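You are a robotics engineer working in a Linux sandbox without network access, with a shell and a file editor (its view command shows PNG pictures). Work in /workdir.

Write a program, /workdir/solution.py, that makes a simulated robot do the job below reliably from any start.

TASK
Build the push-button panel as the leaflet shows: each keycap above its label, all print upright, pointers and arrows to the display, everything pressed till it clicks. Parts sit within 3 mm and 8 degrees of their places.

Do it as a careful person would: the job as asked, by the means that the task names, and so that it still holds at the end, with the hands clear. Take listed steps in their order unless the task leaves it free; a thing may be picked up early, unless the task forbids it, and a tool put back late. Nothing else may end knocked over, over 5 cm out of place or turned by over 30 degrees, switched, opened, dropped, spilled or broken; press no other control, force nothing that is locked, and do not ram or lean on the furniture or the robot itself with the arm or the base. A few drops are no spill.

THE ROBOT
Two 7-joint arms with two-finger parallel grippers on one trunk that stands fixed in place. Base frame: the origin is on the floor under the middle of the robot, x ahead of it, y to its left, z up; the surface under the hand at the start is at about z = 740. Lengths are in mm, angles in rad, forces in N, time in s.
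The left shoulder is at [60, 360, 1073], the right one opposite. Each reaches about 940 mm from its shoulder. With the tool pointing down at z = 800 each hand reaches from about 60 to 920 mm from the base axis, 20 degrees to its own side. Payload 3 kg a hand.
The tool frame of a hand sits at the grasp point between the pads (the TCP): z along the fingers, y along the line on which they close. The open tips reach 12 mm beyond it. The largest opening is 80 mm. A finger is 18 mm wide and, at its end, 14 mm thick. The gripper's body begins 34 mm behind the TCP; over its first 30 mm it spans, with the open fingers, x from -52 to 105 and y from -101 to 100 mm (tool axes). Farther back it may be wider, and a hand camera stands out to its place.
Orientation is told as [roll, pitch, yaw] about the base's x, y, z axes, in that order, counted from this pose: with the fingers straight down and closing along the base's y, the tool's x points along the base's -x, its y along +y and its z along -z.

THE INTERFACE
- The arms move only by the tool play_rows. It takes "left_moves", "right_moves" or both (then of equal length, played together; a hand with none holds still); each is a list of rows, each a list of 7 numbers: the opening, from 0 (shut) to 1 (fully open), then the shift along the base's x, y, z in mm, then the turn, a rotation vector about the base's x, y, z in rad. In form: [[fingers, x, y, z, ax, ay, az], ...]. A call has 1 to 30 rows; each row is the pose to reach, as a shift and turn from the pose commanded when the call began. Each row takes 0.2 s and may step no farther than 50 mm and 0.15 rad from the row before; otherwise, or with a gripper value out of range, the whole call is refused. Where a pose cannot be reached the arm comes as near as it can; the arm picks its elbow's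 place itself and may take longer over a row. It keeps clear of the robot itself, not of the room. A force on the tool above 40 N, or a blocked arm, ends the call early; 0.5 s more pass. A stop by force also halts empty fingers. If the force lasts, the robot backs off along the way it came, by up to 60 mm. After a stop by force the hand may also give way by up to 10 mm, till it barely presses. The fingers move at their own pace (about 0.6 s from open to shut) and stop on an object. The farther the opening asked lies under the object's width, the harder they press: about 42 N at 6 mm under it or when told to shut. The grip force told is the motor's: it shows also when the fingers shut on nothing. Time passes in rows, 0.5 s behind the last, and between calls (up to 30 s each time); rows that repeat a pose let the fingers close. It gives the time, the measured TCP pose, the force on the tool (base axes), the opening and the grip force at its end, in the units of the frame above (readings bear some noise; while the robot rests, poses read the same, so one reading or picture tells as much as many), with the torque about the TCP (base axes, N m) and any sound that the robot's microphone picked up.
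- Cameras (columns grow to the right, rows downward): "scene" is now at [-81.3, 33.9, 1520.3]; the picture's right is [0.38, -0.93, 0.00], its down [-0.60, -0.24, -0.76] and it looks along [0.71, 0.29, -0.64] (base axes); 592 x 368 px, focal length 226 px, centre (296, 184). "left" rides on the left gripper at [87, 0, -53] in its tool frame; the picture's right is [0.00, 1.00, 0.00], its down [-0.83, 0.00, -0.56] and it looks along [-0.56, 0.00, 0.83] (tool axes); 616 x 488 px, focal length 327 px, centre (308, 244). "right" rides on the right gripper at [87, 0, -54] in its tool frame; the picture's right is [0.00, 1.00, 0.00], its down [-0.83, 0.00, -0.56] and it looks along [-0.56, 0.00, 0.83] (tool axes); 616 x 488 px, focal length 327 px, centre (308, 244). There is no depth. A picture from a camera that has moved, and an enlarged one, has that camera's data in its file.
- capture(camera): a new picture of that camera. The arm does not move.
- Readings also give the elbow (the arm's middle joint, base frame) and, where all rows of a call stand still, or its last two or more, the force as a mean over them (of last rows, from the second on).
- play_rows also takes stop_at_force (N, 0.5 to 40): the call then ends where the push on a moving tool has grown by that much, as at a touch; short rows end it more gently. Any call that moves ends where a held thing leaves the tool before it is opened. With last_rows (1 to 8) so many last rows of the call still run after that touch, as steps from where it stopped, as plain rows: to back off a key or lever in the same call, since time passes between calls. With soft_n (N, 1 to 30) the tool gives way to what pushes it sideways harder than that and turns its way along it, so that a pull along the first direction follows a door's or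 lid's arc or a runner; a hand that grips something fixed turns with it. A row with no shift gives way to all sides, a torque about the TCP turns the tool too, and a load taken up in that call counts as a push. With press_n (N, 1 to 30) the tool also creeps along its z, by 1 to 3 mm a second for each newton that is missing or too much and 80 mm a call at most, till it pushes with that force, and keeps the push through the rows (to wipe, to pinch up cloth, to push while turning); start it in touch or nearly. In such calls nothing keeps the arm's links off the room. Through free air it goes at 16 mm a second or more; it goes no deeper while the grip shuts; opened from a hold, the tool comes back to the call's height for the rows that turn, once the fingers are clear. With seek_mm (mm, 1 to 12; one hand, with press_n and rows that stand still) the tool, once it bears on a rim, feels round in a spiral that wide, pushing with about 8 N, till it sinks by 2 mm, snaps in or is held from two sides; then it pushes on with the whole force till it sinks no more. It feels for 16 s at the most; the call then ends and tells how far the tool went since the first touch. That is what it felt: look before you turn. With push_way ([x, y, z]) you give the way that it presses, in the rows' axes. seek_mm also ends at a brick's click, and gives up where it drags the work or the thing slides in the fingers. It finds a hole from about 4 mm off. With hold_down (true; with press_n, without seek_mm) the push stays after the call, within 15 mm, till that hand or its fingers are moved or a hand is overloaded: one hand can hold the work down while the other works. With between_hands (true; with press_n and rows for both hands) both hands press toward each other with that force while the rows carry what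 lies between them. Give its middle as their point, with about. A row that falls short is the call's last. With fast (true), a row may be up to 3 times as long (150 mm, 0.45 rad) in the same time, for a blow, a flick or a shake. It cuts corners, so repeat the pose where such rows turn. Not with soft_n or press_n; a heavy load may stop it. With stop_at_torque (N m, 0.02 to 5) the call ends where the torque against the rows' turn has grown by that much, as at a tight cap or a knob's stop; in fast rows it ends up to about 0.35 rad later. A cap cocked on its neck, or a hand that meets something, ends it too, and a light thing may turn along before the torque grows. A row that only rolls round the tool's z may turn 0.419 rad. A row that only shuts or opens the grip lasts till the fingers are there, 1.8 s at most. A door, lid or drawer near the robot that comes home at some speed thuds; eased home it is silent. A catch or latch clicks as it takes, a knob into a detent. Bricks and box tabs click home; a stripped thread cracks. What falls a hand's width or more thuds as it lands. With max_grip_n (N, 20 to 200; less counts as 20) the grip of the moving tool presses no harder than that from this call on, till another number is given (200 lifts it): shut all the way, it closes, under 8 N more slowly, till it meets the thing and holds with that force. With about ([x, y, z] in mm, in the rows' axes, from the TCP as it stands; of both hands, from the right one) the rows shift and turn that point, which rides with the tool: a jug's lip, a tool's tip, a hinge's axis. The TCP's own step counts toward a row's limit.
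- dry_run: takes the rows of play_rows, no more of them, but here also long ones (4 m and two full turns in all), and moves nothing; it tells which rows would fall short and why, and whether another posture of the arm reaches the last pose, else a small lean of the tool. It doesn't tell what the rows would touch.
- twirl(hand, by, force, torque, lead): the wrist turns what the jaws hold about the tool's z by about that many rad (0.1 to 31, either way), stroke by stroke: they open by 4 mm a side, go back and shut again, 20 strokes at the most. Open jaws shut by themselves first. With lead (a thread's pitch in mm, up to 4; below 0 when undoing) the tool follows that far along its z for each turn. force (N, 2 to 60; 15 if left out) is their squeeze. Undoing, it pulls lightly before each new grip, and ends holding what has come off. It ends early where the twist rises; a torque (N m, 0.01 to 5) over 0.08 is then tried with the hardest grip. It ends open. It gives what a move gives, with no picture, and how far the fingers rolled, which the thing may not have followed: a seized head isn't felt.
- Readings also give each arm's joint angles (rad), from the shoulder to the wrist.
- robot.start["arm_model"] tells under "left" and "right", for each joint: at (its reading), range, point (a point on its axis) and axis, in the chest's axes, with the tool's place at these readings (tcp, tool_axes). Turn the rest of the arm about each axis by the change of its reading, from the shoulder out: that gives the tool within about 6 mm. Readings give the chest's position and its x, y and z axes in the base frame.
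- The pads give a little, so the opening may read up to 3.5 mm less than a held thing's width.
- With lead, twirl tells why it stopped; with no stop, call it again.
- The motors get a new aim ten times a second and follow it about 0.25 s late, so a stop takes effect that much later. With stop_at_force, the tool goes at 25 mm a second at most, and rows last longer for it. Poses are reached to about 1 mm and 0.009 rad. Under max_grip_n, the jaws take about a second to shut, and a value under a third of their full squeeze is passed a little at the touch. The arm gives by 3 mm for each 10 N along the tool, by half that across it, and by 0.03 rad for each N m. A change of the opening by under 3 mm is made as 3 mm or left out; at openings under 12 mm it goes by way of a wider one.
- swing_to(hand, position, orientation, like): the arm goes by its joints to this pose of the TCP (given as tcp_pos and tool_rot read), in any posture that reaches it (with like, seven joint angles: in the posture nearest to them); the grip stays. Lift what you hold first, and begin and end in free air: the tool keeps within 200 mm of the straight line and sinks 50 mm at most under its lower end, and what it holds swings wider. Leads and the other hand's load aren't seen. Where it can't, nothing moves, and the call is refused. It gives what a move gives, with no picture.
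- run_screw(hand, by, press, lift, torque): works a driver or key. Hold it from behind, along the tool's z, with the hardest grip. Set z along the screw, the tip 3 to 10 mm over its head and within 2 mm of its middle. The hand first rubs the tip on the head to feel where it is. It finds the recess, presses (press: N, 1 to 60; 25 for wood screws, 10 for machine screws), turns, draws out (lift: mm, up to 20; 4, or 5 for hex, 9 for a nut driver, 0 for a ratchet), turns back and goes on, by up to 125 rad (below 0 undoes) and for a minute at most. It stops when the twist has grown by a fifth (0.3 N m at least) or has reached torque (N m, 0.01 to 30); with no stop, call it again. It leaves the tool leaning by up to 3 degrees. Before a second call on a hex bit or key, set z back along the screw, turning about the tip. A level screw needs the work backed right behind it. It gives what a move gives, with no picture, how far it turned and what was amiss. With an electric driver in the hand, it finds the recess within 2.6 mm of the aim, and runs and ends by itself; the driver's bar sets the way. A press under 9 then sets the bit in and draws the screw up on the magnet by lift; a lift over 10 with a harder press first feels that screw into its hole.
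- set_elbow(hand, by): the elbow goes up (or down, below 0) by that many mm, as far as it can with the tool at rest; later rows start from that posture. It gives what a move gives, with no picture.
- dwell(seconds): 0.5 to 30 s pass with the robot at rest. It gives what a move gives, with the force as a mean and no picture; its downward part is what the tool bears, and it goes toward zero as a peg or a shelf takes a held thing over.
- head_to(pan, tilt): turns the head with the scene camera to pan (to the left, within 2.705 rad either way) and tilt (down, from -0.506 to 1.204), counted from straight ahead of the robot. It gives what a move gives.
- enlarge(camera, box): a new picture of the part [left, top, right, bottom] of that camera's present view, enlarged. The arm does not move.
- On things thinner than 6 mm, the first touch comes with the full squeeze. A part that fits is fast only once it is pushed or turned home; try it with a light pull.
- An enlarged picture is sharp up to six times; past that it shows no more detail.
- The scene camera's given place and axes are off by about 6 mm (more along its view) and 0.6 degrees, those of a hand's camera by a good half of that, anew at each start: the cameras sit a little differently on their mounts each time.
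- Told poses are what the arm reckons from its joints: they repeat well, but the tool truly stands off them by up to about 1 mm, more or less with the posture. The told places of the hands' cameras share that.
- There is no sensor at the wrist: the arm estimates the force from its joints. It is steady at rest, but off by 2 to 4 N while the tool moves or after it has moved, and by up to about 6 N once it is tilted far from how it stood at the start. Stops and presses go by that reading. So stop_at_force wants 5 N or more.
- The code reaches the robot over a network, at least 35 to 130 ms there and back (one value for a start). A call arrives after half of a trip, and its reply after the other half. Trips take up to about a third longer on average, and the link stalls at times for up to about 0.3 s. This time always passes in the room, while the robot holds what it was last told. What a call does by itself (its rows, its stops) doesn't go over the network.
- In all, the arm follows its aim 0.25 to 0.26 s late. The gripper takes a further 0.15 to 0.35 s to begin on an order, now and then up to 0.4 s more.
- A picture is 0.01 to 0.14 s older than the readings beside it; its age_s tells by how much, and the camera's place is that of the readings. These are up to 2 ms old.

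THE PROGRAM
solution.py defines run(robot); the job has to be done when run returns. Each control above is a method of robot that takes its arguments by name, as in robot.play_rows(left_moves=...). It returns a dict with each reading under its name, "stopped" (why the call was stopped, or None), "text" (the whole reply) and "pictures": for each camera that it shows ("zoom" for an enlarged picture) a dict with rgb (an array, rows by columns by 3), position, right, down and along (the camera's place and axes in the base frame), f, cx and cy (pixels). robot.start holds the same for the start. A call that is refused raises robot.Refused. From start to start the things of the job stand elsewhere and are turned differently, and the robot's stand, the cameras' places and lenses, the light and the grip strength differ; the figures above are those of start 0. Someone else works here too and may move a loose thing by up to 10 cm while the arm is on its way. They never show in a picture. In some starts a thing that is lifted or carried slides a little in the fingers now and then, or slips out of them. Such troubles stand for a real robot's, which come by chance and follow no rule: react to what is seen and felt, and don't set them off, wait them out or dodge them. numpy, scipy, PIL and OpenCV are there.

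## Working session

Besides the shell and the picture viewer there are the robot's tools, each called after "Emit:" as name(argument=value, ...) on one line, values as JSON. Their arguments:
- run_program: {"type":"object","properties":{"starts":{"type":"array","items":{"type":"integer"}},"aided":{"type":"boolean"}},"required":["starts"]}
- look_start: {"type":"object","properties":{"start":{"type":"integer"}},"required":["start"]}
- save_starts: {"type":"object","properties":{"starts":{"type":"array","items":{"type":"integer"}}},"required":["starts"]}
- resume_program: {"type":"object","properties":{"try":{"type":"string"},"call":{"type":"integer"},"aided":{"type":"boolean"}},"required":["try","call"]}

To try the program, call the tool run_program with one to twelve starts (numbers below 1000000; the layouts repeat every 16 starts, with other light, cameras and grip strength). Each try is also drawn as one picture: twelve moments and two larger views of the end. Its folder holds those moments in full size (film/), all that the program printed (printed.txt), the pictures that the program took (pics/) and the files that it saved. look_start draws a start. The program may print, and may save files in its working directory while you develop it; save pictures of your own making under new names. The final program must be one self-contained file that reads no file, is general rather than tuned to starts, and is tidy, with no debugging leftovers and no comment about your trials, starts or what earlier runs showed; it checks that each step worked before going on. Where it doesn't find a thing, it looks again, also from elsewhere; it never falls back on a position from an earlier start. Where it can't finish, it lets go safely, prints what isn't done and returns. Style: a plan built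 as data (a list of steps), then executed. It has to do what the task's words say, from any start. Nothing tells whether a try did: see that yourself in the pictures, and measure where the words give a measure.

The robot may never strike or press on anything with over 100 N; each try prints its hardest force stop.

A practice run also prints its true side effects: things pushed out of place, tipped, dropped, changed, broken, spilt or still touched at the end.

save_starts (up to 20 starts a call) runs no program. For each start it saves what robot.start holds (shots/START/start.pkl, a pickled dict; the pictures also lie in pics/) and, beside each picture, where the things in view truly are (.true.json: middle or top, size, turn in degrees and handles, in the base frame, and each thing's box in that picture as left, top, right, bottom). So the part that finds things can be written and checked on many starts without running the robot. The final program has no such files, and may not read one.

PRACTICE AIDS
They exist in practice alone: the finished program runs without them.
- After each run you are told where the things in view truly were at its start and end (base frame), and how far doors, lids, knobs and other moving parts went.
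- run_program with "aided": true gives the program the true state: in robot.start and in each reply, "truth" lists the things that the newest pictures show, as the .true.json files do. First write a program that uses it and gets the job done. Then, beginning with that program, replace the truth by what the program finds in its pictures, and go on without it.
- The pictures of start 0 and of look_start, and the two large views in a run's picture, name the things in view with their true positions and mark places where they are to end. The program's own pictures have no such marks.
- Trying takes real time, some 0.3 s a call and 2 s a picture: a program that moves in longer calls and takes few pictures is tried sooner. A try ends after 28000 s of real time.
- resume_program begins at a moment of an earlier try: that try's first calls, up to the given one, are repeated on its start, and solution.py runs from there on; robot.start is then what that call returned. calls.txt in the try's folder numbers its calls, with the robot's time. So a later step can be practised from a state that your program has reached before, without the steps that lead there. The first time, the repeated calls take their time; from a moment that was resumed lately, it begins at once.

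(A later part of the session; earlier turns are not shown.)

```bash
cd /workdir && cat dev/src/g_bench.py dev/src/h_job.py
```

```text
# ---------------------------------------------------------------- the bench and the ways to move on it

CLUTTER_HEIGHT = 25.0   # taken for whatever lies on the table and is not a part
RELEASES = (6, 4, 2.4)  # by how much the fingers may open to leave a part on the panel


def filled(low, high, step):
    """Points that fill a box."""
    return grid(*(np.linspace(a, b, 2 + int((b - a) / step)) for a, b in zip(low, high))).reshape(-1, 3)


def finger_points(opening):
    """Points on the undersides of both fingers."""
    finger = np.r_[filled((-9, 0, -TIP), (9, 14, -TIP), 4), filled((-9.5, 0, 0), (9.5, 14, 9), 10),
                   filled((-11, 21, 18), (11, 21, 18), 5), filled((-12, 28, 27), (12, 28, 27), 5)]
    finger = np.unique(finger, axis=0) + (0, opening / 2, 0)
    return np.r_[finger, finger * (1, -1, 1)]


def body_points(arm):
    """Points on the gripper's body, its camera and the wrist."""
    shell = [trace(oblong(*half), z, 10)[0] for half, z in
             [((14, 92), 34), ((20, 103), 46), ((32, 103), 100), ((48, 95, 48), 120), ((50, 50, 50), 200)]]
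    sensor = filled((29, -18, 43), (53, 18, 88), 12)
    camera = apply(arm.mount, filled((-16, -16, -32), (16, 16, 3), 16))
    return np.concatenate([*shell, sensor, camera])


class Bench:
    """What is known of the work place: the panel, the leaflets, the parts and what else lies on the table."""

    def __init__(self, panel):
        self.panel, self.parts, self.leaflets = panel, [], {}
        self.plane = apply(panel, grid(MAP_X, MAP_Y, [5 - PLATE_HEIGHT])[:, :, 0])
        self.clutter = np.zeros(self.plane.shape[:2], np.uint8)
        self.clutter_gap = np.full(self.clutter.shape, 1e3)
        self.table = panel[2, 3] - PLATE_HEIGHT

    def fixed_bodies(self):
        """The panel and the leaflets, as the corners of convex bodies."""
        slabs = [apply(self.panel, grid((-a - 3, a + 3), (-b - 3, b + 3), (-PLATE_HEIGHT, top + 1)).reshape(-1, 3))
                 for _, _, a, b, top in SLABS + [(0, 0, 62, 104, 8)]]
        depth, height = LEAFLET_LENGTH * np.sin(LEAFLET_LEAN), LEAFLET_LENGTH * np.cos(LEAFLET_LEAN)
        wedge = [(x, sign * (LEAFLET_WIDTH / 2 + 8), z) for x, z in [(-4, 0), (depth - 4, height), (depth + 40, 0)]
                 for sign in (1, -1)]
        return slabs + [apply(leaflet, wedge) for leaflet in self.leaflets.values()]

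    def cells(self, points):
        """The rows and columns of the table's map at which the points lie."""
        cells = np.rint((apply(inv(self.panel), points)[..., :2] - (MAP_X[0], MAP_Y[0])) / CELL).astype(np.int32)
        return np.clip(cells, 0, np.int32(self.clutter.shape) - 1)

    def forget_missing(self, seen, rough):
        """Forgets the loose parts in whose places a picture shows plain table."""
        for part in self.parts[:]:
            under = tuple(self.cells(apply(part.pose, filled(-part.shape.size / 2, part.shape.size / 2, 4))).T)
            if not part.seated and seen[under].all() and rough[under].mean() < 0.1:
                self.parts.remove(part)

    def note_clutter(self, seen, rough):
        """Notes what a picture shows on the table besides the parts and their shadows."""
        self.clutter[seen] = cv2.morphologyEx(rough, cv2.MORPH_OPEN, np.ones((4, 4)))[seen]
        for part in self.parts:
            cv2.fillConvexPoly(self.clutter, cv2.convexHull(self.cells(part.corners(13.0))[:, ::-1].copy()), 0)
        self.clutter_gap = cv2.distanceTransform(1 - self.clutter, cv2.DIST_L2, 3).clip(0, 99) * CELL

    def boxes(self, without):
        """What stands on the table, as rows of x, y, yaw, half x, half y, corner radius and top."""
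        rows = [(*apply(self.panel, (x, y, 0))[:2], heading(self.panel), a, b, 0, self.panel[2, 3] + top)
                for x, y, a, b, top in SLABS + FITTINGS]
        for part in self.parts:
            if part is not without:
                rows.append((*part.middle[:2], heading(part.pose), *part.shape.size[:2] / 2, part.shape.corner,
                             part.corners()[:, 2].max()))
        return np.array(rows)

    def clearance(self, points, boxes):
        """The least room that the points have sideways; a millimetre or two over a thing counts as room too."""
        def room(side, over):
            return np.maximum(side, 5 * over - 2).min(initial=99)

        gaps = [room(-99, points[:, 2] - self.table)]
        for leaflet in self.leaflets.values():
            x, y, z = apply(inv(leaflet), points).T
            front = z * np.sin(LEAFLET_LEAN) - x * np.cos(LEAFLET_LEAN)
            gaps.append(np.maximum(front - 3, np.abs(y) - LEAFLET_WIDTH / 2 - 9).min())
        low = points[points[:, 2] < boxes[:, 6].max() + 5]
        if len(low):
            beside = self.clutter_gap[tuple(self.cells(low).T)]
            gaps.append(max(0.7, room(beside, low[:, 2] - self.table - CLUTTER_HEIGHT)))
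            span = norm(boxes[:, 3:5], axis=1)[:, None] + 30
            boxes = boxes[((boxes[:, :2] > low[:, :2].min(0) - span) & (boxes[:, :2] < low[:, :2].max(0) + span)).all(1)]
            local = ((low[:, None, :2] - boxes[:, :2]) @ (1, 1j)) * np.exp(-1j * boxes[:, 2])
            out = np.abs([local.real, local.imag]) - (boxes[:, 3:5] - boxes[:, 5:6]).T[:, None]
            side = np.hypot(*np.maximum(out, 0)) + np.minimum(out.max(0), 0) - boxes[:, 5]
            gaps.append(room(side, low[:, None, 2] - boxes[:, 6]))
        return min(gaps)

    def route(self, arm, goal):
        """Poses that take the hand up, over and down to the goal, clear of everything; None if there are none."""
        points = np.r_[finger_points(max(arm.width, arm.opening)), body_points(arm)]
        if arm.load:
            points = np.r_[points, apply(inv(arm.pose), arm.load.corners(1.0))]
        boxes = self.boxes(arm.load)
        for level, back in sorted(itertools.product((32, 45, 60, 80, 120), (0, 50, 100, 170)), key=sum):
            tops = [moved(end, UP * max(0, self.table + level - apply(end, points)[:, 2].min())) for end in (arm.aim, goal)]
            drawn = [moved(top, (-np.clip(top[0, 3] - 420, 0, back), 0, 0)) for top in tops]
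            corners = [tops[0], *drawn, tops[1]]
            checks = [pose for a, b in zip(corners, corners[1:]) for pose in arm.line(a, b, 15)]
            if all(arm.stretch(pose) < STRETCH + 3 for pose in checks) and all(
                    self.clearance(apply(pose, points) - 4 * UP, boxes) > min(6, 1 + 0.1 * self.detour(pose, tops))
                    for pose in checks):
                poses = []
                for a, b in zip([arm.aim] + corners, corners + [goal]):
                    if not np.allclose(a, b):
                        poses += poses[-1:] + arm.line(a, b)
                return poses or [goal]
        return None

    @staticmethod
    def detour(pose, ends):
        """How far the hand has moved from the nearer of the ends."""
        return min(norm(shift) + 100 * norm(turn) for shift, turn in (between(end, pose) for end in ends))


@dataclass
class Transfer:
    """One way to take a part somewhere: grip is the hand's pose in the part's frame, goal the part's new pose."""
    arm: Arm
    grip: np.ndarray
    width: float
    play: float
    cost: float
    goal: np.ndarray = None
    release: float = 0.0
    final: bool = False


SQUARE, LEANING, AWKWARD = range(3)


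def grips(part, style):
    """Ways to hold a standing part, as (hand's pose in its frame, width between the fingers, cost).

    An awkward grip lets the closing fingers turn the part or draw it sideways.
    """
    shape = part.shape
    count = 24 if shape.round or style == AWKWARD else 4
    pitches = (0, 0.15, -0.15, 0.3, -0.3) + (() if style == SQUARE else (0.45, -0.45, 0.6, 0.75, 0.9))
    for yaw, pitch in itertools.product(np.arange(count) * 2 * pi / count, pitches):
        width = 2 * ((shape.size[:2] / 2 - shape.corner) @ np.abs([np.sin(yaw), np.cos(yaw)]) + shape.corner)
        height = 1.6 + TIP * np.cos(pitch) + 9 * abs(np.sin(pitch))
        cost = 12 * abs(pitch) - 2 * pitch + (0 if shape.round else 7 * abs(np.sin(2 * yaw)) ** 0.5)
        for side in (0, 36 - width / 2, width / 2 - 36) if style == AWKWARD and width < 50 else (0,):
            if width < 75:
                span = width + 2 * abs(side)
                yield frame((0, 0, height), yaw, pitch) @ frame((0, side, 0)), span, cost + span / 25 + abs(side) / 6


def hand_fit(bench, arm, hand, width, plays, boxes, least=0.5):
    """The best (cost, extra opening) with which the hand can stand at a pose round a part; None if it cannot."""
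    if not arm.reaches(hand) or not arm.reaches(moved(hand, 40 * UP)):
        return None
    body = bench.clearance(apply(hand, np.r_[body_points(arm), finger_points(width)]), boxes)
    options = []
    for play in plays if body > least else ():
        play = min(play, 80 - width)
        room = min(body, bench.clearance(apply(hand, finger_points(width + play)), boxes))
        if room > least:
            options.append((8 / np.clip(room + 1, 0.5, 6) + 8 / play + max(0, arm.stretch(hand) - STRETCH + 15) / 6, play))
    return min(options, default=None)


def pickups(bench, arms, part, style):
    """The ways to pick a part up where it lies, the best first."""
    boxes, found = bench.boxes(part), []
    for arm, (grip, width, cost) in itertools.product(arms, grips(part, style)):
        fit = hand_fit(bench, arm, part.pose @ grip, width, (12, 8, 5), boxes)
        if fit:
            found.append(Transfer(arm, grip, width, fit[1], cost + fit[0]))
    return sorted(found, key=lambda transfer: transfer.cost)


def best_transfer(bench, part, options, goals, plays):
    """The cheapest of the pickups that can also leave the part at one of the goals."""
    boxes, best = bench.boxes(part), None
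    for option in options:
        if best and option.cost + 2 > best.cost:
            break
        for goal in goals:
            fit = hand_fit(bench, option.arm, goal @ option.grip, option.width, plays, boxes)
            if fit:
                turn = abs(option.arm.twist(goal @ option.grip) - option.arm.twist(part.pose @ option.grip))
                cost = option.cost + fit[0] + 0.2 * turn
                if not best or cost < best.cost:
                    best = replace(option, cost=cost, goal=goal, release=fit[1])
    return best


def free_spots(bench, part):
    """Places on the table in front of the panel where the part can be laid down, the roomiest first."""
    boxes = bench.boxes(part)
    spots = [apply(bench.panel, (x, y, -PLATE_HEIGHT)) for x in range(-150, -290, -25) for y in range(-200, 260, 25)]
    ring = np.concatenate([trace(oblong(r, r, r), 2, 8)[0] for r in (10, 25, 40)])

    def merit(spot):
        return min(bench.clearance(spot + ring, boxes), 15) - 0.03 * norm(spot[:2] - (520, 0))

    return sorted(spots, key=lambda spot: -merit(spot))[:6]


def plan_transfer(bench, arms, part, seats):
    """How to take the part to one of its seats, or else to a spot from where that can be done; or None."""
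    direct = best_transfer(bench, part, pickups(bench, arms, part, SQUARE), seats, RELEASES)
    if direct and direct.cost < 17:
        return replace(direct, final=True)
    options = pickups(bench, arms, part, LEANING)
    if not options or options[0].cost > 13:
        options = pickups(bench, arms, part, AWKWARD)
    for spot in free_spots(bench, part) if options else ():
        goals = [frame(spot, k * pi / 4) for k in range(8)]
        while relay := best_transfer(bench, part, options, goals, (10,)):
            here, part.pose = part.pose, relay.goal
            onward = best_transfer(bench, part, pickups(bench, arms, part, SQUARE), seats, RELEASES)
            part.pose = here
            if onward:
                better = not direct or max(onward.cost, relay.cost) < direct.cost - 3
                return relay if better else replace(direct, final=True)
            goals = [goal for goal in goals if goal is not relay.goal]
    return direct and replace(direct, final=True)


# ---------------------------------------------------------------- the job

@dataclass(frozen=True)
class Step:
    """Fit the named part at a place of the panel. Its underside passes the height mouth and ends at depth."""
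    part: str
    place: tuple
    mouth: float
    depth: float
    clicks: bool = True
    turns: int = 1

    def seats(self, panel):
        """The poses in which the part is rightly fitted."""
        return [panel @ frame((*self.place, self.depth), 2 * pi * k / self.turns) for k in range(self.turns)]


def make_plan(stems):
    """The leaflet's steps in their order; stems tells which key stem bears which label."""
    return [
        Step("display", HEADER, 5, 0),
        Step("bezel", HEADER, 11.5, 0, turns=2),
        Step("blue ring", DIALS["TIME"], 8, 0, clicks=False),
        Step("orange ring", DIALS["POWER"], 8, 0, clicks=False),
        Step("knob", DIALS["TIME"], 17, 8.5),
        Step("knob", DIALS["POWER"], 17, 8.5),
        Step("spring", PEG, 7, 0, clicks=False, turns=24),
        Step("OPEN", PEG, 12.5, 0.4),
        *(Step(text, stems[text], 8, 3.2) for text in "1 2 3 4 5 6 7 8 9 STOP 0 START".split()),
    ]


# Views of the panel that fix a camera's mount: the hand's yaw toward the other arm, its pitch, the distance.
MOUNT_VIEWS = [(0, 0.1, 220), (1.55, 0, 150), (-1.2, 0, 150), (0, -0.3, 170), (0, 0, 150), (3, 0, 150), (3, 0.55, 160),
               (1.55, 0.5, 160)]
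LABEL_GROUPS = [(-27, 61), (24, -61), (-46, -61)]
SURVEY_SPOTS = [(-60, 90), (-60, 370), (-340, 370), (-340, 90)]


class Job:
    def __init__(self, robot):
        self.robot = robot
        self.arms = [Arm(robot, side) for side in ("left", "right")]
        self.bench = self.stems = self.labelled = None
        self.fitted = {}

    # ---- getting about

    def travel(self, arm, goal):
        for other in self.arms:
            if other is not arm:
                self.park(other)
        self.follow(arm, goal)

    def follow(self, arm, goal):
        poses = self.bench.route(arm, goal)
        if poses is None:
            raise Mishap("no clear way")
        reply = arm.play(poses)
        if not arm.arrived:
            raise Mishap(reply["stopped"] or "the arm fell short")

    def park(self, arm):
        home = frame((400, arm.hand * 480, self.bench.table + 240))
        if norm(arm.pose[:3, 3] - home[:3, 3]) > 20:
            self.follow(arm, home)

    # ---- getting to know the bench

    def locate_panel(self):
        """A first pose of the panel, from the pictures at the start or else from a look round with the head."""
        pictures = list(self.robot.start["pictures"].values())
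        for pan in (0.0, 0.4, -0.4, None):
            fits = [find_panel(View(picture, camera_pose(picture)), frame((680, 0, 760)), 240, 0.13, 0)
                    for picture in pictures]
            pose, share = max(fits, key=lambda fit: fit[1])
            if share > 0.55:
                return frame((*pose[:2, 3], 760), heading(pose))
            if pan is not None:
                self.robot.head_to(pan=pan, tilt=0.8)
                pictures = [self.robot.capture(camera="scene")["pictures"]["scene"]]
        raise Mishap("the panel was not found")

    def sight_labels(self, arm, guess, rough):
        """The panel's exact pose as this camera sees it now, or None."""
        panel, share = find_panel(arm.look(), guess, *((45, 0.045, 16) if rough else (16, 0, 8)))
        if share < 0.4:
            return None
        views = [arm.look(apply(panel, (*group, 0)), 42) for group in LABEL_GROUPS]
        if self.stems is None:
            keypad = arm.look(apply(panel, (-11, -61, 0)), 70)
            self.stems = read_labels(keypad, refine([keypad], BARE_PANEL, panel)[0])
            if self.stems is None:
                return None
            labels = {text: (x - LABEL_BELOW_STEM, y) for text, (x, y) in self.stems.items()}
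            labels.update({text: (x - LABEL_BELOW_DIAL, y) for text, (x, y) in DIALS.items()})
            self.labelled = labelled_panel(labels)
        panel, share = refine(views, self.labelled, panel, FREE, reaches=(1.5, 1, 0.6, 0.4, 0.3, 0.3))
        return panel if share > 0.55 else None

    def calibrate(self, arm):
        """Finds where the hand's camera truly sits; gives the panel's pose by this arm's readings."""
        panel, sightings = self.bench.panel, []
        for yaw, pitch, distance in MOUNT_VIEWS:
            point = apply(panel, (-15, 15 * arm.hand - 10, 0))
            goal = arm.drawn_in(arm.viewpoint(point, distance, -arm.hand * yaw, pitch, 0.5))
            try:
                self.travel(arm, goal)
            except Mishap:
                continue
            seen = self.sight_labels(arm, panel, len(sightings) < 2)
            if seen is not None:
                camera = arm.pose @ arm.mount
                sightings.append((camera @ inv(arm.error), inv(camera) @ seen))
                error, panel, scatter = fit_camera(sightings, self.bench.panel)
                arm.set_camera(error)
        if len(sightings) < 4 or scatter > 1.5:
            raise Mishap(f"the {arm.side} camera could not be set by the panel")
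        return panel

    def scan(self, arm):
        """Takes a picture from where the hand is and notes the parts and other things that it shows on the table."""
        bench, view = self.bench, arm.look()
        for place in LEAFLET_PLACES:
            near = bench.panel @ frame((*place, -PLATE_HEIGHT))
            ends = apply(near, grid([0, 30], [-LEAFLET_WIDTH / 2, LEAFLET_WIDTH / 2], [0]))
            if place not in bench.leaflets and view.shows(ends, 40).all(0).any() and norm(near[0, 3] - view.eye[0]) < 300:
                pose, share = find_leaflet(view, near)
                if share > 0.6:
                    bench.leaflets[place] = pose
        view.hide(bench.fixed_bodies())
        seen, rough = rough_patches(view, bench.plane)
        for outline in cv2.findContours(rough, cv2.RETR_EXTERNAL, cv2.CHAIN_APPROX_SIMPLE)[0]:
            cv2.fillPoly(rough, [outline], 1)
        bench.forget_missing(seen, rough)
        tried = np.zeros_like(rough)
        tried[:, (MAP_Y < -500) | (MAP_Y > 570)] = 1
        while True:
            view.masks = []
            view.hide([part.corners(3.0) for part in bench.parts])
            rough = cv2.morphologyEx(rough & view.shows(bench.plane), cv2.MORPH_OPEN, np.ones((3, 3)))
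            outlines = cv2.findContours(rough & (1 - tried), cv2.RETR_EXTERNAL, cv2.CHAIN_APPROX_NONE)[0]
            outlines = [outline for outline in outlines if cv2.contourArea(outline) * CELL ** 2 > 25]
            if not outlines:
                break
            cells = outlines[0][:, 0]
            cells = cells[norm(cells - cells[0], axis=1) * CELL < 95]
            (column, row), radius = cv2.minEnclosingCircle(cells)
            near, radius = bench.plane[int(row), int(column)], radius * CELL
            close = arm.look(near, max(radius + 14, 30))
            close.hide([part.corners(1.0) for part in bench.parts])
            part = identify(close, near - 5 * UP, max(10, radius * 0.8))
            if part and all(norm(part.middle - other.middle) > 10 for other in bench.parts):
                bench.parts.append(part)
            else:
                cv2.circle(tried, (int(column), int(row)), int(radius / CELL) + 2, 1, -1)
        bench.note_clutter(seen, rough)

    def scan_from(self, arm, eye):
        self.travel(arm, arm.drawn_in(frame(eye - arm.mount[:3, 3])))
        self.scan(arm)

    def scan_round(self, point):
        arm = min(self.arms, key=lambda arm: norm(arm.shoulder - point))
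        self.scan_from(arm, np.array([max(point[0] - 140, 280), point[1], self.bench.table + 260]))

    def survey(self, arm):
        for x, y in SURVEY_SPOTS:
            self.scan_from(arm, apply(self.bench.panel, (x, y * arm.hand, 280)))

    def prepare(self):
        self.bench = Bench(self.locate_panel())
        left, right = self.arms
        self.bench = Bench(self.calibrate(left))
        self.survey(left)
        right.set_world(self.bench.panel @ inv(self.calibrate(right)))
        self.survey(right)
```

```bash
cd /workdir && cat dev/src/i_work.py; cat dev/hook.py dev/e8.py
```

```text
    # ---- looking closely

    def close_view(self, arm, point, radius, subject=None):
        """An enlarged picture round a point, leaving out what the parts before it cover."""
        view = arm.look(point, radius)
        limit = norm((point - view.eye)[:2]) if subject else np.inf
        view.hide([part.corners(1.0) for part in self.bench.parts
                   if part is not subject and norm((part.middle - view.eye)[:2]) < limit])
        return view

    def sight(self, arm, part):
        """Looks at a loose part and notes how it stands now; forgets it if it is gone."""
        view = self.close_view(arm, part.middle, part.shape.radius + 8, part)
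        found = identify(view, part.pose[:3, 3], 9, [names for names in FAMILIES if part.name in names])
        if not found:
            self.bench.parts.remove(part)
            raise Mishap(f"the {part.name} is no longer there")
        part.name, part.pose = found.name, refine([view], found.shape, found.pose, UPRIGHT)[0]
        part.sightings += 1

    def check_hold(self, arm):
        """Finds how the part sits in the fingers."""
        part = arm.load
        view = arm.look(part.middle, part.shape.radius + 8)
        slid = [arm.pose @ frame((0, 0, z), pitch=pitch) @ arm.hold
                for z in (1, -2, -5) for pitch in np.linspace(-0.4, 0.4, 9)]
        pose = locate(view, part.shape, part.pose, slid)
        if pose is None:
            raise Mishap(f"the {part.name} sits badly in the fingers")
        part.pose, arm.hold = pose, inv(arm.pose) @ pose

    def panel_here(self, arm, step):
        """The panel's pose as the camera sees it from here."""
        panel = self.bench.panel
        view = self.close_view(arm, apply(panel, (*step.place, 0)), 62)
        pose, share = refine([view], self.labelled, panel, (1, 1, 0.3, 0.002, 0.002, 0.004), (1.2, 0.7, 0.4, 0.3))
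        return pose if share > 0.4 else panel

    def inspect(self, arm, part, seat):
        """Looks how a part stands that was left at its seat; gives how far it is beside and above it."""
        view = self.close_view(arm, apply(seat, part.shape.middle), part.shape.radius + 8, part)
        pose = locate(view, part.shape, part.pose, [moved(seat, z * UP) for z in (0, 2.5, 5)])
        if pose is None:
            self.bench.parts.remove(part)
            raise Mishap(f"the {part.name} is not at its place")
        part.pose, (shift, turn) = pose, between(seat, pose)
        askew = norm(turn[:2]) if part.name == "spring" else norm(turn)
        return max(norm(shift[:2]), 22 * askew), shift[2]

    # ---- handling a part

    def pick(self, part, transfer):
        """Takes the part up; False if a close look shows it otherwise than planned for."""
        arm, name, planned = transfer.arm, part.name, part.pose
        arm.opening = transfer.width + transfer.play
        hand = part.pose @ transfer.grip
        self.travel(arm, moved(hand, (28 + 90 * max(0, hand[2, 0])) * UP))
        self.sight(arm, part)
        shift, turn = between(planned, part.pose)
        if name == "spring":
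            spin, turn = frame(yaw=turn[2]), 0 * turn
            transfer.grip, transfer.goal = inv(spin) @ transfer.grip, transfer.goal @ spin
        if part.name != name or norm(shift) > 3 or norm(turn) > 0.08:
            return False
        hand = part.pose @ transfer.grip
        arm.move(moved(hand, (part.shape.size[2] + 3) * UP))
        arm.lower(hand, 3.0)
        if norm(between(arm.pose, hand)[0]) > 2.2:
            raise Mishap(f"the fingers met something at the {name}")
        narrow = transfer.width if transfer.final else min(part.shape.size[:2])
        arm.open(narrow - 7)
        if not narrow - 3.5 < arm.width < transfer.width + 1.5:
            raise Mishap(f"the fingers missed the {name}")
        hold = inv(arm.pose) @ part.pose
        hold[1, 3] = 0
        arm.load, arm.hold = part, hold
        return True

    def let_go(self, arm, play):
        arm.load = None
        arm.open(arm.width + 1 + play)
        arm.rise(28)

    def lay_down(self, arm, goal):
        """Stands the held part on the table."""
        part = arm.load
        self.travel(arm, moved(goal, 20 * UP) @ inv(arm.hold))
        with suppress(Mishap):
            self.check_hold(arm)
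        arm.lower(moved(goal, -2 * UP) @ inv(arm.hold))
        arm.ease()
        self.let_go(arm, 10)
        part.pose = frame((*part.pose[:2, 3], self.bench.table), heading(part.pose))

    def insert(self, step, transfer):
        """Brings the held part to its place and presses it home; gives the seat as it was seen."""
        arm, part, seat = transfer.arm, transfer.arm.load, transfer.goal

        def hand_at(height):
            return moved(seat, (height - step.depth) * UP) @ inv(arm.hold)

        def sunk():
            return part.pose[2, 3] < seat[2, 3] + 2.8

        self.travel(arm, hand_at(30))
        arm.clicked = False
        for _ in range(3):
            self.check_hold(arm)
            arm.move(hand_at(step.mouth + 10))
            seat = self.panel_here(arm, step) @ inv(self.bench.panel) @ transfer.goal
            self.check_hold(arm)
            hand = transfer.goal @ inv(arm.hold)
            fit = hand_fit(self.bench, arm, moved(hand, UP), transfer.width, RELEASES, self.bench.boxes(part), -1.0)
            if not fit:
                break
            arm.move(hand_at(step.mouth + 2.5))
            arm.lower(hand_at(step.depth - 1))
            if not sunk():
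                arm.feel_in()
            if sunk():
                arm.push(33 if step.clicks else 8)
                self.let_go(arm, min(fit[1], transfer.release))
                return seat
            arm.rise(10)
        raise Mishap(f"the {part.name} does not go on")

    def press(self, arm, part):
        """Presses a part that stands on its place home with the fingertips."""
        shape = part.shape
        arm.opening = 2 * shape.hole[0] + 1 if shape.hole else 0
        tops = [part.pose @ frame((0, 0, shape.size[2] + TIP), yaw) for yaw in (pi / 2, -pi / 2, 0, pi)]
        top = min(tops[:2] if shape.hole else tops, key=lambda pose: norm(between(arm.pose, pose)[1]))
        self.travel(arm, moved(top, 8 * UP))
        arm.lower(moved(top, -2 * UP))
        arm.push(36)
        arm.rise(8)
        arm.open(60)
        arm.rise(12)

    # ---- carrying out a step

    def loose_part(self, step):
        """A loose part that looks like the step's, or else one that may do so on a closer look."""
        loose = [part for part in self.bench.parts if not part.seated]
        for part in loose:
            if part.name == step.part:
                return part
        for part in loose:
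            if part.name == TWINS.get(step.part) and part.sightings < 2:
                part.name, part.pose = step.part, part.pose @ frame(yaw=pi)
                return part
        return None

    def choose(self, step):
        """The loose part for a step; looks over the whole table again if none is known."""
        for arm in self.arms:
            if not self.loose_part(step):
                self.survey(arm)
        if not self.loose_part(step):
            raise Mishap(f"the {step.part} was not found")
        return self.loose_part(step)

    def attempt(self, step, part):
        """Takes the part a stage nearer to being fitted."""
        transfer = plan_transfer(self.bench, self.arms, part, step.seats(self.bench.panel))
        if transfer is None:
            raise Mishap(f"no way to take the {step.part}")
        arm = transfer.arm
        if not self.pick(part, transfer):
            return
        if not transfer.final:
            self.lay_down(arm, transfer.goal)
            return
        seat = self.insert(step, transfer)
        beside, above = self.inspect(arm, part, seat)
        if beside < 2.2 and (above > 1.5 or step.clicks and not arm.clicked):
            self.press(arm, part)
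            beside, above = self.inspect(arm, part, seat)
        if beside < 2.2 and above < (1.5 if arm.clicked or not step.clicks else 0.6):
            part.pose, part.seated, self.fitted[step] = transfer.goal, True, part

    def free_hands(self):
        """Puts down what a hand still holds, and takes the fingers up from among the parts."""
        for arm in self.arms:
            if arm.load and arm.holding:
                self.lay_down(arm, frame(free_spots(self.bench, arm.load)[0], heading(arm.load.pose)))
            elif arm.load:
                self.bench.parts.remove(arm.load)
                arm.load = None
            if arm.pose[2, 3] < self.bench.table + 40:
                arm.open(max(arm.width + 4, arm.opening))
                arm.rise(28)

    def carry_out(self, step):
        part, troubled = None, False
        for _ in range(10):
            try:
                self.free_hands() if troubled else None
                if troubled and part:
                    self.scan_round(part.middle)
                troubled, part = False, None
                part = self.choose(step)
                self.attempt(step, part)
            except Mishap:
                troubled = True
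            if step in self.fitted:
                return
        raise Mishap(f"the {step.part} could not be fitted")
import pickle, sys as _sys, time as _time
LOG = []
def note(*a):
    with open('notes.txt', 'a') as f: print(*a, file=f)
np.set_printoptions(precision=2, suppress=True, linewidth=200)
def extra(r):
    return ' | '.join(l for l in r['text'].split('\n') if not l.startswith(('stop','left_','right_','chest','head','time','left joints','right joints')))
_View = View.__init__
def _init(self, picture, pose):
    _View(self, picture, pose); self.picture = picture
View.__init__ = _init
_look = Arm.look
def _look2(arm, *a):
    v = _look(arm, *a); fr = _sys._getframe(1)
    while fr.f_code.co_name.startswith(('<', 'close_view')): fr = fr.f_back
    LOG.append(dict(tag=fr.f_code.co_name, pic={k: x for k, x in v.picture.items() if k != 'rgb'}, n=len(LOG), side=arm.side, pose=arm.pose.copy(), mount=arm.mount.copy(), width=arm.width, args=a, to_world=arm.to_world, step=STATE.get('step')))
    return v
Arm.look = _look2
STATE = {}
def _trace(name, show, owner=None):
    f = getattr(owner, name) if owner else globals()[name]
    def g(*a, **k):
        try: r = f(*a, **k)
        except Exception as e:
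            note('  !', name, repr(e)); raise
        t = show(r, *a, **k)
        if t is not None: note(name, *t)
        return r
    setattr(owner, name, g) if owner else globals().__setitem__(name, g)
_trace('fit_camera', lambda r, s, p: (len(s), r[0][:3, 3], r[1][:3, 3], round(heading(r[1]) * 1000, 1), round(r[2], 2)) if len(s) > 6 else None)
_trace('sight_labels', lambda r, *a: LOG[-1].update(seen=r) or (('none',) if r is None else None), Job)
_trace('follow', lambda *a, **k: None, Job)
def save(job, **k):
    b = job.bench
    pickle.dump(dict(log=LOG, panel=b.panel, stems=job.stems, leaflets=b.leaflets, clutter=b.clutter, parts=[(p.name, p.pose) for p in b.parts], moves=MOVES, mounts={a.side: a.mount for a in job.arms}, to_world=job.arms[1].to_world, start={k: v for k, v in job.robot.start.items()}, **k), open('log.pkl', 'wb'))
def _wrap_robot(robot):
    f = robot.play_rows
    class R:
        def __getattr__(s, k): return getattr(robot, k)
        def play_rows(s, **k):
            r = f(**k); STATE['reply'] = r; return r
    return R()
_play = Arm.play
MOVES = []
def _play2(arm, poses, *a, **k):
    try: r = _play(arm, poses, *a, **k)
    except Mishap:
        note('LOST', arm.pose[:3, 3], arm.width, extra(STATE['reply'])[:300], STATE['reply']['stopped']); raise
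    fr = _sys._getframe(1); tag = fr.f_code.co_name + '<' + fr.f_back.f_code.co_name
    MOVES.append(dict(tag=tag, step=STATE.get('step'), side=arm.side, goal=poses[-1], pose=arm.pose, force=arm.force, width=arm.width, t=r['time'], text=extra(r), stopped=r['stopped']))
    if STATE.get('step'):
        sh, tu = between(poses[-1], arm.pose)
        note(f"    {r['time']:.1f} {arm.side[0]} {tag:18s}", arm.pose[:3, 3], 'err', sh, (tu * 1000).round(), 'F', arm.force.round(1), 'w', arm.width, extra(r)[:200], (r['stopped'] or '')[:90].replace('the force on the tool ',''))
    return r
Arm.play = _play2
def _p(T): return f"{T[:3, 3]} {np.degrees(Rotation.from_matrix(T[:3, :3]).as_euler('xyz')).round(1)}"
_trace('plan_transfer', lambda t, b, a, p, s: (p.name, _p(p.pose), t and (t.arm.side, _p(t.grip), t.play, t.release, round(t.cost, 1), t.final)))
_trace('sight', lambda r, j, a, p: LOG[-1].update(part=(p.name, p.pose)) or (p.name, _p(p.pose)), Job)
_trace('check_hold', lambda r, j, a: LOG[-1].update(part=(a.load.name, a.load.pose)) or (_p(a.hold),), Job)
_trace('pick', lambda r, j, p, t: (r, r and _p(t.arm.hold)), Job)
_trace('panel_here', lambda r, j, a, s: LOG[-1].update(seen=r, parts=[(p.name, p.pose) for p in j.bench.parts]) or (apply(r, (*s.place, 0)) - apply(j.bench.panel, (*s.place, 0)), (between(j.bench.panel, r)[1] * 1000).round(1)), Job)
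_trace('inspect', lambda r, j, a, p, s: LOG[-1].update(part=(p.name, p.pose), seat=s) or (between(s, p.pose)[0], np.degrees(between(s, p.pose)[1]).round(1), 'CLICK' if a.clicked else 'silent'), Job)
for _n in ('attempt', 'free_hands', 'choose', 'scan_round'): _trace(_n, lambda *a: None, Job)
_trace('press', lambda r, j, a, p: (a.clicked,), Job)
_trace('feel_in', lambda r, a: (a.load.pose[:3, 3],), Arm)
_carry = Job.carry_out
def _carry2(job, step):
    STATE['step'] = step.part; note('==', step.part, round(_time.process_time())); _carry(job, step)
Job.carry_out = _carry2
def run(robot):
    job = Job(_wrap_robot(robot)); first = None
    try:
        job.prepare(); first = [(p.name, p.pose) for p in job.bench.parts]; note(len(first), 'parts')
        for step in make_plan(job.stems):
            job.carry_out(step)
    except Mishap as e:
        print('not done', e)
    finally:
        save(job, first=first)
```

```bash
cd /workdir && cat dev/src/c_shapes.py | cut -c1-200; cat dev/src/d_vision.py
```

```text
# ---------------------------------------------------------------- what things look like

# Outlines of the printed words: loops of (column, row) bytes that fill a 255 x 255 box.
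#GLYPHS#

UP = np.array([0.0, 0.0, 1.0])


def word(text, height, width, at=(0, 0)):
    """The loops of a printed word."""
    loops = [np.frombuffer(base64.b64decode(loop), np.uint8).reshape(-1, 2) for loop in GLYPHS[text].split()]
    return [(0.5 - loop[:, ::-1] / 255) * (height, width) + at for loop in loops]


def oblong(half_x, half_y, corner=0.0, at=(0, 0)):
    """A counter-clockwise loop round a rectangle with rounded corners; at the most that is a circle."""
    steps = np.linspace(0, pi / 2, 2 + int(corner)) if corner else np.zeros(1)
    arcs = [np.array(sign) * (half_x - corner, half_y - corner)
            + corner * np.c_[np.cos(steps + k * pi / 2), np.sin(steps + k * pi / 2)]
            for k, sign in enumerate([(1, 1), (-1, 1), (-1, -1), (1, -1)])]
    return np.concatenate(arcs) + at


def trace(loop, z, step):
    """Evenly spaced points on a loop at height z, and the loop's directions there."""
    sides = np.roll(loop, -1, 0) - loop
    ends = np.cumsum(norm(sides, axis=1))
    count = max(4, int(ends[-1] / step))
    along = (np.arange(count) + 0.5) * ends[-1] / count
    k = np.searchsorted(ends, along)
    ways = unit(sides[k])
    points = loop[k] + sides[k] - ways * (ends[k] - along)[:, None]
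    return np.c_[points, np.full(count, z)], np.c_[ways, np.zeros(count)]


def edge_rows(points, ways, outward, radius, spread=0.707):
    """Edges as rounded ridges: axis point, direction, outward direction, radius, cosine of half the open arc."""
    ones = np.ones((len(points), 1))
    return np.c_[points, ways * ones, outward * ones, radius * ones, spread * ones]


def rims(loop, height, radius, step, sign=1):
    """The upper and lower edge of a body with that ground plan, or with sign -1 of a hole."""
    rows = []
    for z, way in ((height - radius, UP), (radius, -UP)):
        points, ways = trace(loop, z, step)
        outward = sign * np.cross(ways, UP)
        rows.append(edge_rows(points - radius * outward, ways, unit(outward + way), radius))
    return np.concatenate(rows)


def block(half_x, half_y, height, corner, radius):
    """The edges of a block with rounded corners and rims, or of a disc."""
    step = (half_x + half_y) / 22
    rows = [rims(oblong(half_x, half_y, corner), height, radius, step)]
    z = np.arange(radius + step / 2, height - radius, step)
    for sign in itertools.product((1, -1), repeat=2):
        axis = np.c_[np.outer(z * 0 + 1, np.array(sign) * (half_x - corner, half_y - corner)), z]
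        rows.append(edge_rows(axis, UP, unit(np.array([*sign, 0.0])), corner))
    return np.concatenate(rows)


def coil(radius, wire, height, turns):
    """The edges of a wire spring with flat ends."""
    along = np.linspace(0, turns, 12 * turns + 1)
    z = np.interp(along, [0.75, turns - 0.75], [wire, height - wire])
    knots = np.c_[radius * np.cos(2 * pi * along), radius * np.sin(2 * pi * along), z]
    steps = np.diff(knots, axis=0)
    return np.concatenate([edge_rows(knots[:-1] + t * steps, unit(steps), UP, wire, -2) for t in (0.3, 0.7)])


class Shape:
    """A thing's edges and print.

    size is (x, y, z); corner rounds the ground plan; the body repeats folds times a turn. ink holds the loops of
    the print, with the ink on their left; the print stands relief above the top, within the oblong face.
    """

    def __init__(self, size, corner, edges, folds=2, hole=None, ink=(), dark=False, face=None, relief=0.4):
        self.size, self.corner, self.edges, self.folds = np.array(size, float), corner, edges, folds
        self.hole, self.ink, self.dark, self.print_height = hole, ink, dark, size[2] + relief
        self.radius = norm(self.size[:2] / 2 - corner) + corner
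        self.middle = np.array([0, 0, size[2] / 2])
        self.round = 2 * corner == size[0]
        if hole:
            self.edges = np.r_[edges, rims(oblong(*hole), size[2], 0, self.radius / 16, -1)]
        self.marks = self.mark_ways = np.zeros((0, 3))
        if ink:
            step = sum(cv2.arcLength(np.float32(loop), True) for loop in ink) / (900 if size[2] == 0 else 160)
            traces = [trace(loop[::-1] if dark else loop, self.print_height, step) for loop in ink]
            self.marks, self.mark_ways = map(np.concatenate, zip(*traces))
        if face:
            self.paint(oblong(*face))

    def paint(self, area):
        """Notes points that cover an area of the top, and how light the print makes each."""
        cell = np.sqrt(cv2.contourArea(np.float32(area)) / 2500) / 4
        half = int(np.abs(area).max() / cell) + 4
        layers = np.zeros((3, 2 * half + 1, 2 * half + 1), np.uint8)
        for layer, loops in zip(layers, (self.ink, [area], [oblong(*np.add(self.hole, 3))] if self.hole else [])):
            cv2.fillPoly(layer, [np.int32((loop[:, ::-1] / cell + half) * 16) for loop in loops], 1, shift=4)
        rows, columns = np.nonzero((layers[1] > layers[2])[::4, ::4])
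        shade = cv2.GaussianBlur(np.float32(layers[0]), (0, 0), 1.5)[rows * 4, columns * 4]
        x, y = (rows * 4 - half) * cell, (columns * 4 - half) * cell
        self.face = np.c_[x, y, np.full(len(x), self.print_height)]
        self.shadows = np.linalg.qr(np.array([x ** i * y ** j for i in range(4) for j in range(4 - i)]).T)[0]
        self.shade = self.pattern(-shade if self.dark else shade)

    def pattern(self, light):
        """The light on the face's points without its soft shadows, at unit length."""
        return unit(light - light @ self.shadows @ self.shadows.T)

    def outline(self, eye, printed=True):
        """The edges seen from eye: points, directions, how exact each is, and whether its left must be lighter."""
        axis, ways, outward, radius, spread = np.split(self.edges, [3, 6, 9, 10], axis=1)
        side = unit(np.cross(ways, eye - axis))
        across = (side * outward).sum(1, keepdims=True)
        rim = (np.abs(across) > spread)[:, 0]
        ridge = ((np.cross(side, ways) * outward).sum(1) > 0.8) & (spread[:, 0] > 0) & (radius[:, 0] < 1.6)
        wire = spread[:, 0] < 0
        near = np.sign(across) * side * radius
        points = np.r_[(axis + near)[rim], (axis - near)[wire], (axis + outward * radius)[ridge]]
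        ways = np.r_[ways[rim], ways[wire], ways[ridge]]
        trust = np.r_[np.ones(rim.sum() + wire.sum()), 1 / (1 + 4 * radius[ridge, 0])]
        if self.hole:
            inside = (np.abs(points[:, :2]) < np.add(self.hole, 0.1)).all(1) & (points[:, 2] < 0.1)
            at_top = points + (eye - points) * self.size[2] / eye[2]
            keep = ~inside | (np.abs(at_top[:, :2]) < self.hole).all(1)
            points, ways, trust = points[keep], ways[keep], trust[keep]
        count = len(self.marks) if printed and unit(eye - 2 * self.middle)[2] > 0.15 else 0
        return (np.r_[points, self.marks[:count]], np.r_[ways, self.mark_ways[:count]], np.r_[trust, np.ones(count)],
                np.arange(len(points) + count) >= len(points))


def ring_marks():
    """The ticks and the arrow of a dial ring."""
    tick = oblong(TICK[0], TICK[1], at=(TICK[2], 0))
    turned = [tick @ frame(yaw=k * TICK[3])[:2, :2].T for k in range(-5, 6) if k]
    return turned + [np.array([(ARROW[0], 0), (ARROW[1], -ARROW[2]), (ARROW[1], ARROW[2])])]


TICK = (1.84, 0.55, 18.92, np.radians(27))
ARROW = (15.17, 21.63, 2.76)
CAP_PRINTS = {"0": (11.54, 7.71), "1": (11.55, 7.84), "2": (11.53, 7.95), "3": (11.53, 8.1), "4": (11.55, 9.01),
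              "5": (11.55, 8.2), "6": (11.54, 7.85), "7": (11.55, 7.9), "8": (11.55, 8.05), "9": (11.54, 7.86),
              "STOP": (4.8, 17.25), "START": (3.88, 17.13)}
CAP_EDGES = block(9.5, 11.5, 12, 1.3, 1.3)
SHAPES = {text: Shape((19, 23, 12), 1.3, CAP_EDGES, ink=word(text, *size), dark=text.isdigit(), face=(7.5, 9.5))
          for text, size in CAP_PRINTS.items()}
RING = Shape((46, 46, 8), 23, block(23, 23, 8, 23, 0), 4, (6.85, 6.85), ring_marks(), face=(22, 22, 22))
SHAPES.update({
    "display": Shape((26, 60, 11), 0.7, block(13, 30, 11, 0.7, 0.7), ink=word("12:00", 12.5, 43.04), face=(9, 25)),
    "bezel": Shape((40, 74, 13), 4, block(20, 37, 13, 4, 0), hole=(13.6, 30.6)),
    "blue ring": RING,
    "orange ring": RING,
    "knob": Shape((30, 30, 18), 15, block(15, 15, 18, 15, 1.2), 60, ink=[oblong(5.78, 1.32, at=(7.79, 0))],
                  face=(13.5, 13.5, 13.5), relief=0.6),
    "spring": Shape((13, 13, 12), 6.5, coil(6.05, 0.45, 12, 5), 1),
    "OPEN": Shape((28, 50, 17), 1.3, block(14, 25, 17, 1.3, 1.3), ink=word("OPEN", 8.25, 31.7), dark=True,
                  face=(8, 20)),
})


# The panel: its origin is the middle of the plate's top. A fitting is (x, y, half x, half y, height).
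PLATE_HEIGHT = 20.0
KEY_STEMS = [(x, y) for x in (56, 21, -14, -49) for y in (-25, -61, -97)]
DIALS = {"TIME": (1, 91), "POWER": (1, 31)}
HEADER, PEG = (52, 61), (-57, 61)
LABEL_BELOW_STEM, LABEL_BELOW_DIAL = 14.7, 28.4
LABELS = {text: (7.2, 7.2 * width / height) for text, (height, width) in CAP_PRINTS.items()}
LABELS.update({"STOP": (6.6, 24.6), "START": (5.43, 24.6), "TIME": (7.2, 24.5), "POWER": (7.29, 37.6)})
FITTINGS = ([(*at, 6, 7, 2) for at in KEY_STEMS] + [(*at, 2.5, 3.5, 8) for at in KEY_STEMS]
            + [(*at, 6.5, 6.5, 8) for at in DIALS.values()] + [(*at, 2, 3, 17) for at in DIALS.values()]
            + [(*HEADER, 3, 20, 5), (*PEG, 4.5, 4.5, 5)] + [(PEG[0], PEG[1] + y, 11, 4, 9) for y in (-18, 18)])
SLABS = [(0, 0, 79.5, 124.5, 0), (0, 0, 92.5, 124.5, -6.5), (0, 0, 92, 148.5, -15)]


def bare_panel():
    """The panel as the upper edges of its slabs and fittings."""
    loops = [trace(oblong(a, b, at=(x, y)), z, 6 if a > 20 else 4) for x, y, a, b, z in SLABS + FITTINGS]
    return Shape((185, 297, 0), 0, np.concatenate([edge_rows(points, ways, UP, 0, -2) for points, ways in loops]))


def labelled_panel(labels):
    """The panel as its print; labels gives each word's place."""
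    ink = [loop for text, at in labels.items() for loop in word(text, *LABELS[text], at=at)]
    return Shape((185, 297, 0), 0, np.zeros((0, 11)), ink=ink, dark=True)


# A leaflet stands on a wedge; its origin is the middle of its foot. Two of them stand about here, seen from the panel.
LEAFLET_WIDTH, LEAFLET_LENGTH, LEAFLET_LEAN = 420, 297, np.radians(30)
LEAFLET_PLACES = [(145, 0), (155, -730)]


def leaflet_foot():
    """The lower end of a leaflet: the edges of its sheet."""
    slope = np.array([np.sin(LEAFLET_LEAN), 0, np.cos(LEAFLET_LEAN)])
    across = np.outer(np.arange(-0.49, 0.5, 0.02), (0, LEAFLET_WIDTH, 0))
    sides = [np.outer(np.arange(3, 60, 3), slope) + (0, sign * LEAFLET_WIDTH / 2, 0) for sign in (1, -1)]
    edges = [edge_rows(across, (0, 1, 0), UP, 0, -2)] + [edge_rows(side, slope, UP, 0, -2) for side in sides]
    return Shape((0, LEAFLET_WIDTH, 0), 0, np.concatenate(edges))


# ---------------------------------------------------------------- finding shapes in pictures

class View:
    """A picture and the pose of its camera, whose axes are the picture's right, down and along."""

    def __init__(self, picture, pose):
        self.pose, self.eye, self.f = pose, pose[:3, 3], picture["f"]
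        self.centre = np.array([picture["cx"], picture["cy"]]) - 0.5
        self.rgb = cv2.GaussianBlur(np.float32(picture["rgb"]), (0, 0), 0.7)
        self.masks = []

    def local(self, points):
        return (points - self.eye) @ self.pose[:3, :3]

    def pixels(self, points):
        local = self.local(points)
        return local[..., :2] / np.maximum(local[..., 2:], 1e-3) * self.f + self.centre

    def scale(self, point):
        """Pixels per mm at a point."""
        return self.f / max(self.local(point)[2], 1.0)

    def shows(self, points, border=2):
        pixels = self.pixels(points)
        inside = ((pixels > border) & (pixels < np.array(self.rgb.shape[1::-1]) - 1 - border)).all(-1)
        columns, rows = np.moveaxis(np.where(inside[..., None], np.rint(pixels), 0).astype(int), -1, 0)
        for mask, behind in self.masks:
            inside &= ~((mask[rows, columns] > 0) & behind(points))
        return inside

    def hide(self, bodies, behind=lambda points: True):
        """Leaves out what lies behind these convex bodies, each given by its corners."""
        mask = np.zeros(self.rgb.shape[:2], np.uint8)
        for corners in bodies:
            if (self.local(corners)[:, 2] > 1).all():
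                cv2.fillConvexPoly(mask, cv2.convexHull(np.int32(self.pixels(corners))), 1)
        self.masks.append((cv2.dilate(mask, np.ones((3, 3))), behind))

    def colours(self, pixels, blur=0.0):
        image = cv2.GaussianBlur(self.rgb, (0, 0), blur) if blur > 0.5 else self.rgb
        return cv2.remap(image, np.float32(pixels), None, cv2.INTER_LINEAR, borderMode=cv2.BORDER_REPLICATE)

    def onto(self, points, z):
        """Where the rays through points meet the level z."""
        return self.eye + (points - self.eye) * ((z - self.eye[2]) / (points[..., 2:] - self.eye[2]))


def edge_field(image, seen=True):
    """Edge directions as complex numbers of doubled angle: of length 1 on a clear edge, 0 on a plain surface."""
    gradient = (cv2.Sobel(image, cv2.CV_32F, 0, 1) + 1j * cv2.Sobel(image, cv2.CV_32F, 1, 0)) / 8
    tensor = (gradient ** 2).sum(2)
    strength = np.abs(tensor)
    floor = 4 * np.median(strength) + 4
    ridge = np.sqrt(cv2.dilate(np.float32(strength), np.ones((3, 3))) * strength)
    tensor = tensor / (ridge + floor) * seen
    return cv2.GaussianBlur(np.float32(np.dstack([tensor.real, tensor.imag])), (0, 0), 0.6) @ np.complex64([1, 1j])


def search(view, shape, poses, reach, cell=None, printed=False, count=1):
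    """Slides each pose level by up to reach; gives the (score, pose) that lay the most edges on the picture's."""
    centre = apply(poses[0], shape.middle)
    cell = cell or max(shape.radius / 22, 0.8 / view.scale(centre))
    span = int(reach / cell) + 1
    models = []
    for pose in poses:
        points, ways = shape.outline(apply(inv(pose), view.eye), printed)[:2]
        points, ahead = (view.onto(apply(pose, p), centre[2]) - centre for p in (points, points + 0.1 * ways))
        ways = unit(ahead - points)
        models.append((np.rint(points[:, :2] / cell).astype(int), np.complex64(-(ways[:, 0] - 1j * ways[:, 1]) ** 2)))
    half = max(np.abs(cells).max() for cells, _ in models) + span + 1
    steps = np.arange(-half, half + 1) * cell
    plane = centre + grid(steps, steps, [0])[:, :, 0]
    edges = edge_field(view.colours(view.pixels(plane), 0.4 * cell * view.scale(centre)), view.shows(plane))
    windows = np.lib.stride_tricks.sliding_window_view(edges, (2 * span + 1, 2 * span + 1))
    found = []
    for pose, (cells, normals) in zip(poses, models):
        scores = np.einsum("k,kij->ij", normals, windows[tuple((cells + half - span).T)]).real / len(cells)
        best = np.array(np.unravel_index(scores.argmax(), scores.shape))
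        found.append((scores.max(), moved(pose, [*(best - span) * cell, 0])))
    return sorted(found, key=lambda item: -item[0])[:count]


def match_edges(view, points, ways, sided, reach):
    """For each edge point: its normal in the picture, the pixels along it to the nearest clear edge, and if any."""
    pixels = view.pixels(points)
    along = unit(view.pixels(points + 0.1 * ways) - pixels)
    normals = along[:, ::-1] * (1, -1)
    scale = view.scale(points.mean(0))
    limit, gap = max(reach * scale, 1.5), max(0.75, 0.09 * scale)
    offsets = np.arange(-int(2 * limit / gap) - 3, int(2 * limit / gap) + 4) * gap / 2
    line = pixels[:, None] + normals[:, None] * offsets[:, None]
    profile = sum(view.colours(line + k * gap * along[:, None]) for k in (-1.5, 0, 1.5)) / 3
    change = profile[:, 4:] - profile[:, :-4]
    slope = norm(change, axis=2) * (~sided[:, None] | (change.sum(2) > 0))
    before, here, after, offsets = slope[:, :-2], slope[:, 1:-1], slope[:, 2:], offsets[3:-3]
    peaks = np.where((here >= before) & (here > after), here, 0)
    best = (np.sqrt(peaks) * np.exp(-0.5 * (offsets / limit) ** 2)).argmax(1)
    before, here, after, peak = (a[np.arange(len(best)), best] for a in (before, here, after, peaks))
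    exact = offsets[best] + gap / 4 * (after - before) / np.maximum(2 * here - before - after, 1e-6)
    return normals, exact, peak > 4.5


LEVEL = (9, 9, 1e-3, 1e-5, 1e-5, 1)
UPRIGHT = (9, 9, 2, 1e-5, 1e-5, 1)
LOOSE = (3, 3, 3, 0.05, 0.05, 0.1)
FREE = (9, 9, 9, 1, 1, 1)


def refine(views, shape, pose, slack=LEVEL, reaches=(1.5, 0.8, 0.4, 0.3)):
    """Fits a pose to the edges in the views. slack tells how far it may shift along and turn about the axes.

    Gives the pose and the share of its edges that the pictures bear out.
    """
    start, share = pose, 0.0
    basis = np.diag(slack)
    for reach in reaches:
        rows, gaps, weights, total = [], [], [], 0.0
        for view in views:
            points, ways, trust, sided = shape.outline(apply(inv(pose), view.eye))
            points, ways = apply(pose, points), ways @ pose[:3, :3].T
            seen = view.shows(points)
            total += trust[seen].sum()
            if seen.sum() < 8:
                continue
            points, ways, trust = points[seen], ways[seen], trust[seen]
            normals, offsets, clear = match_edges(view, points, ways, sided[seen], reach)
            local = view.local(points)
            pull = np.c_[normals, -(normals * local[:, :2]).sum(1) / local[:, 2]] @ view.pose[:3, :3].T
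            rows.append(np.c_[pull, np.cross(points - pose[:3, 3], pull)])
            gaps.append(offsets * local[:, 2] / view.f)
            weights.append(trust * clear)
        if not rows:
            return pose, 0.0
        rows, gaps, weights = np.concatenate(rows) @ basis, np.concatenate(gaps), np.concatenate(weights)
        grain = max(0.1, 0.3 / views[0].scale(pose[:3, 3]))
        so_far, step = np.linalg.solve(basis, np.concatenate(between(start, pose))), np.zeros(6)
        for width in np.geomspace(reach, max(grain, reach / 4), 5):
            firm = weights / (1 + ((gaps - rows @ step) / width) ** 2) ** 2 / 0.5 ** 2
            step = np.linalg.solve(rows.T * firm @ rows + np.eye(6), rows.T * firm @ gaps - so_far)
        pose = moved(pose, *np.split(basis @ step, 2))
        share = weights[np.abs(gaps - rows @ step) < 2.5 * grain].sum() / total
    return pose, share


def print_match(view, shape, poses):
    """How well the picture shows the shape's print in each pose, from -1 to 1."""
    points = np.array([apply(pose, shape.face) for pose in poses])
    return shape.pattern(np.log(view.colours(view.pixels(points)).sum(2) + 30)) @ shape.shade


def print_misfit(view, shape, pose):
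    """By how much the edges of the print miss the picture's, apart from a slight stretch and the spread of the ink."""
    points, ways = apply(pose, shape.marks), shape.mark_ways @ pose[:3, :3].T
    normals, offsets, _ = match_edges(view, points, ways, np.ones(len(points), bool), 0.4)
    x, y = shape.marks[:, :2].T[..., None]
    excuses = np.c_[normals, normals * x, normals * y, normals ** 2, normals.prod(1)]
    rest = offsets - excuses @ np.linalg.lstsq(excuses, offsets, rcond=None)[0]
    return np.minimum(np.abs(rest) / view.scale(points[0]), 0.25).mean()
```

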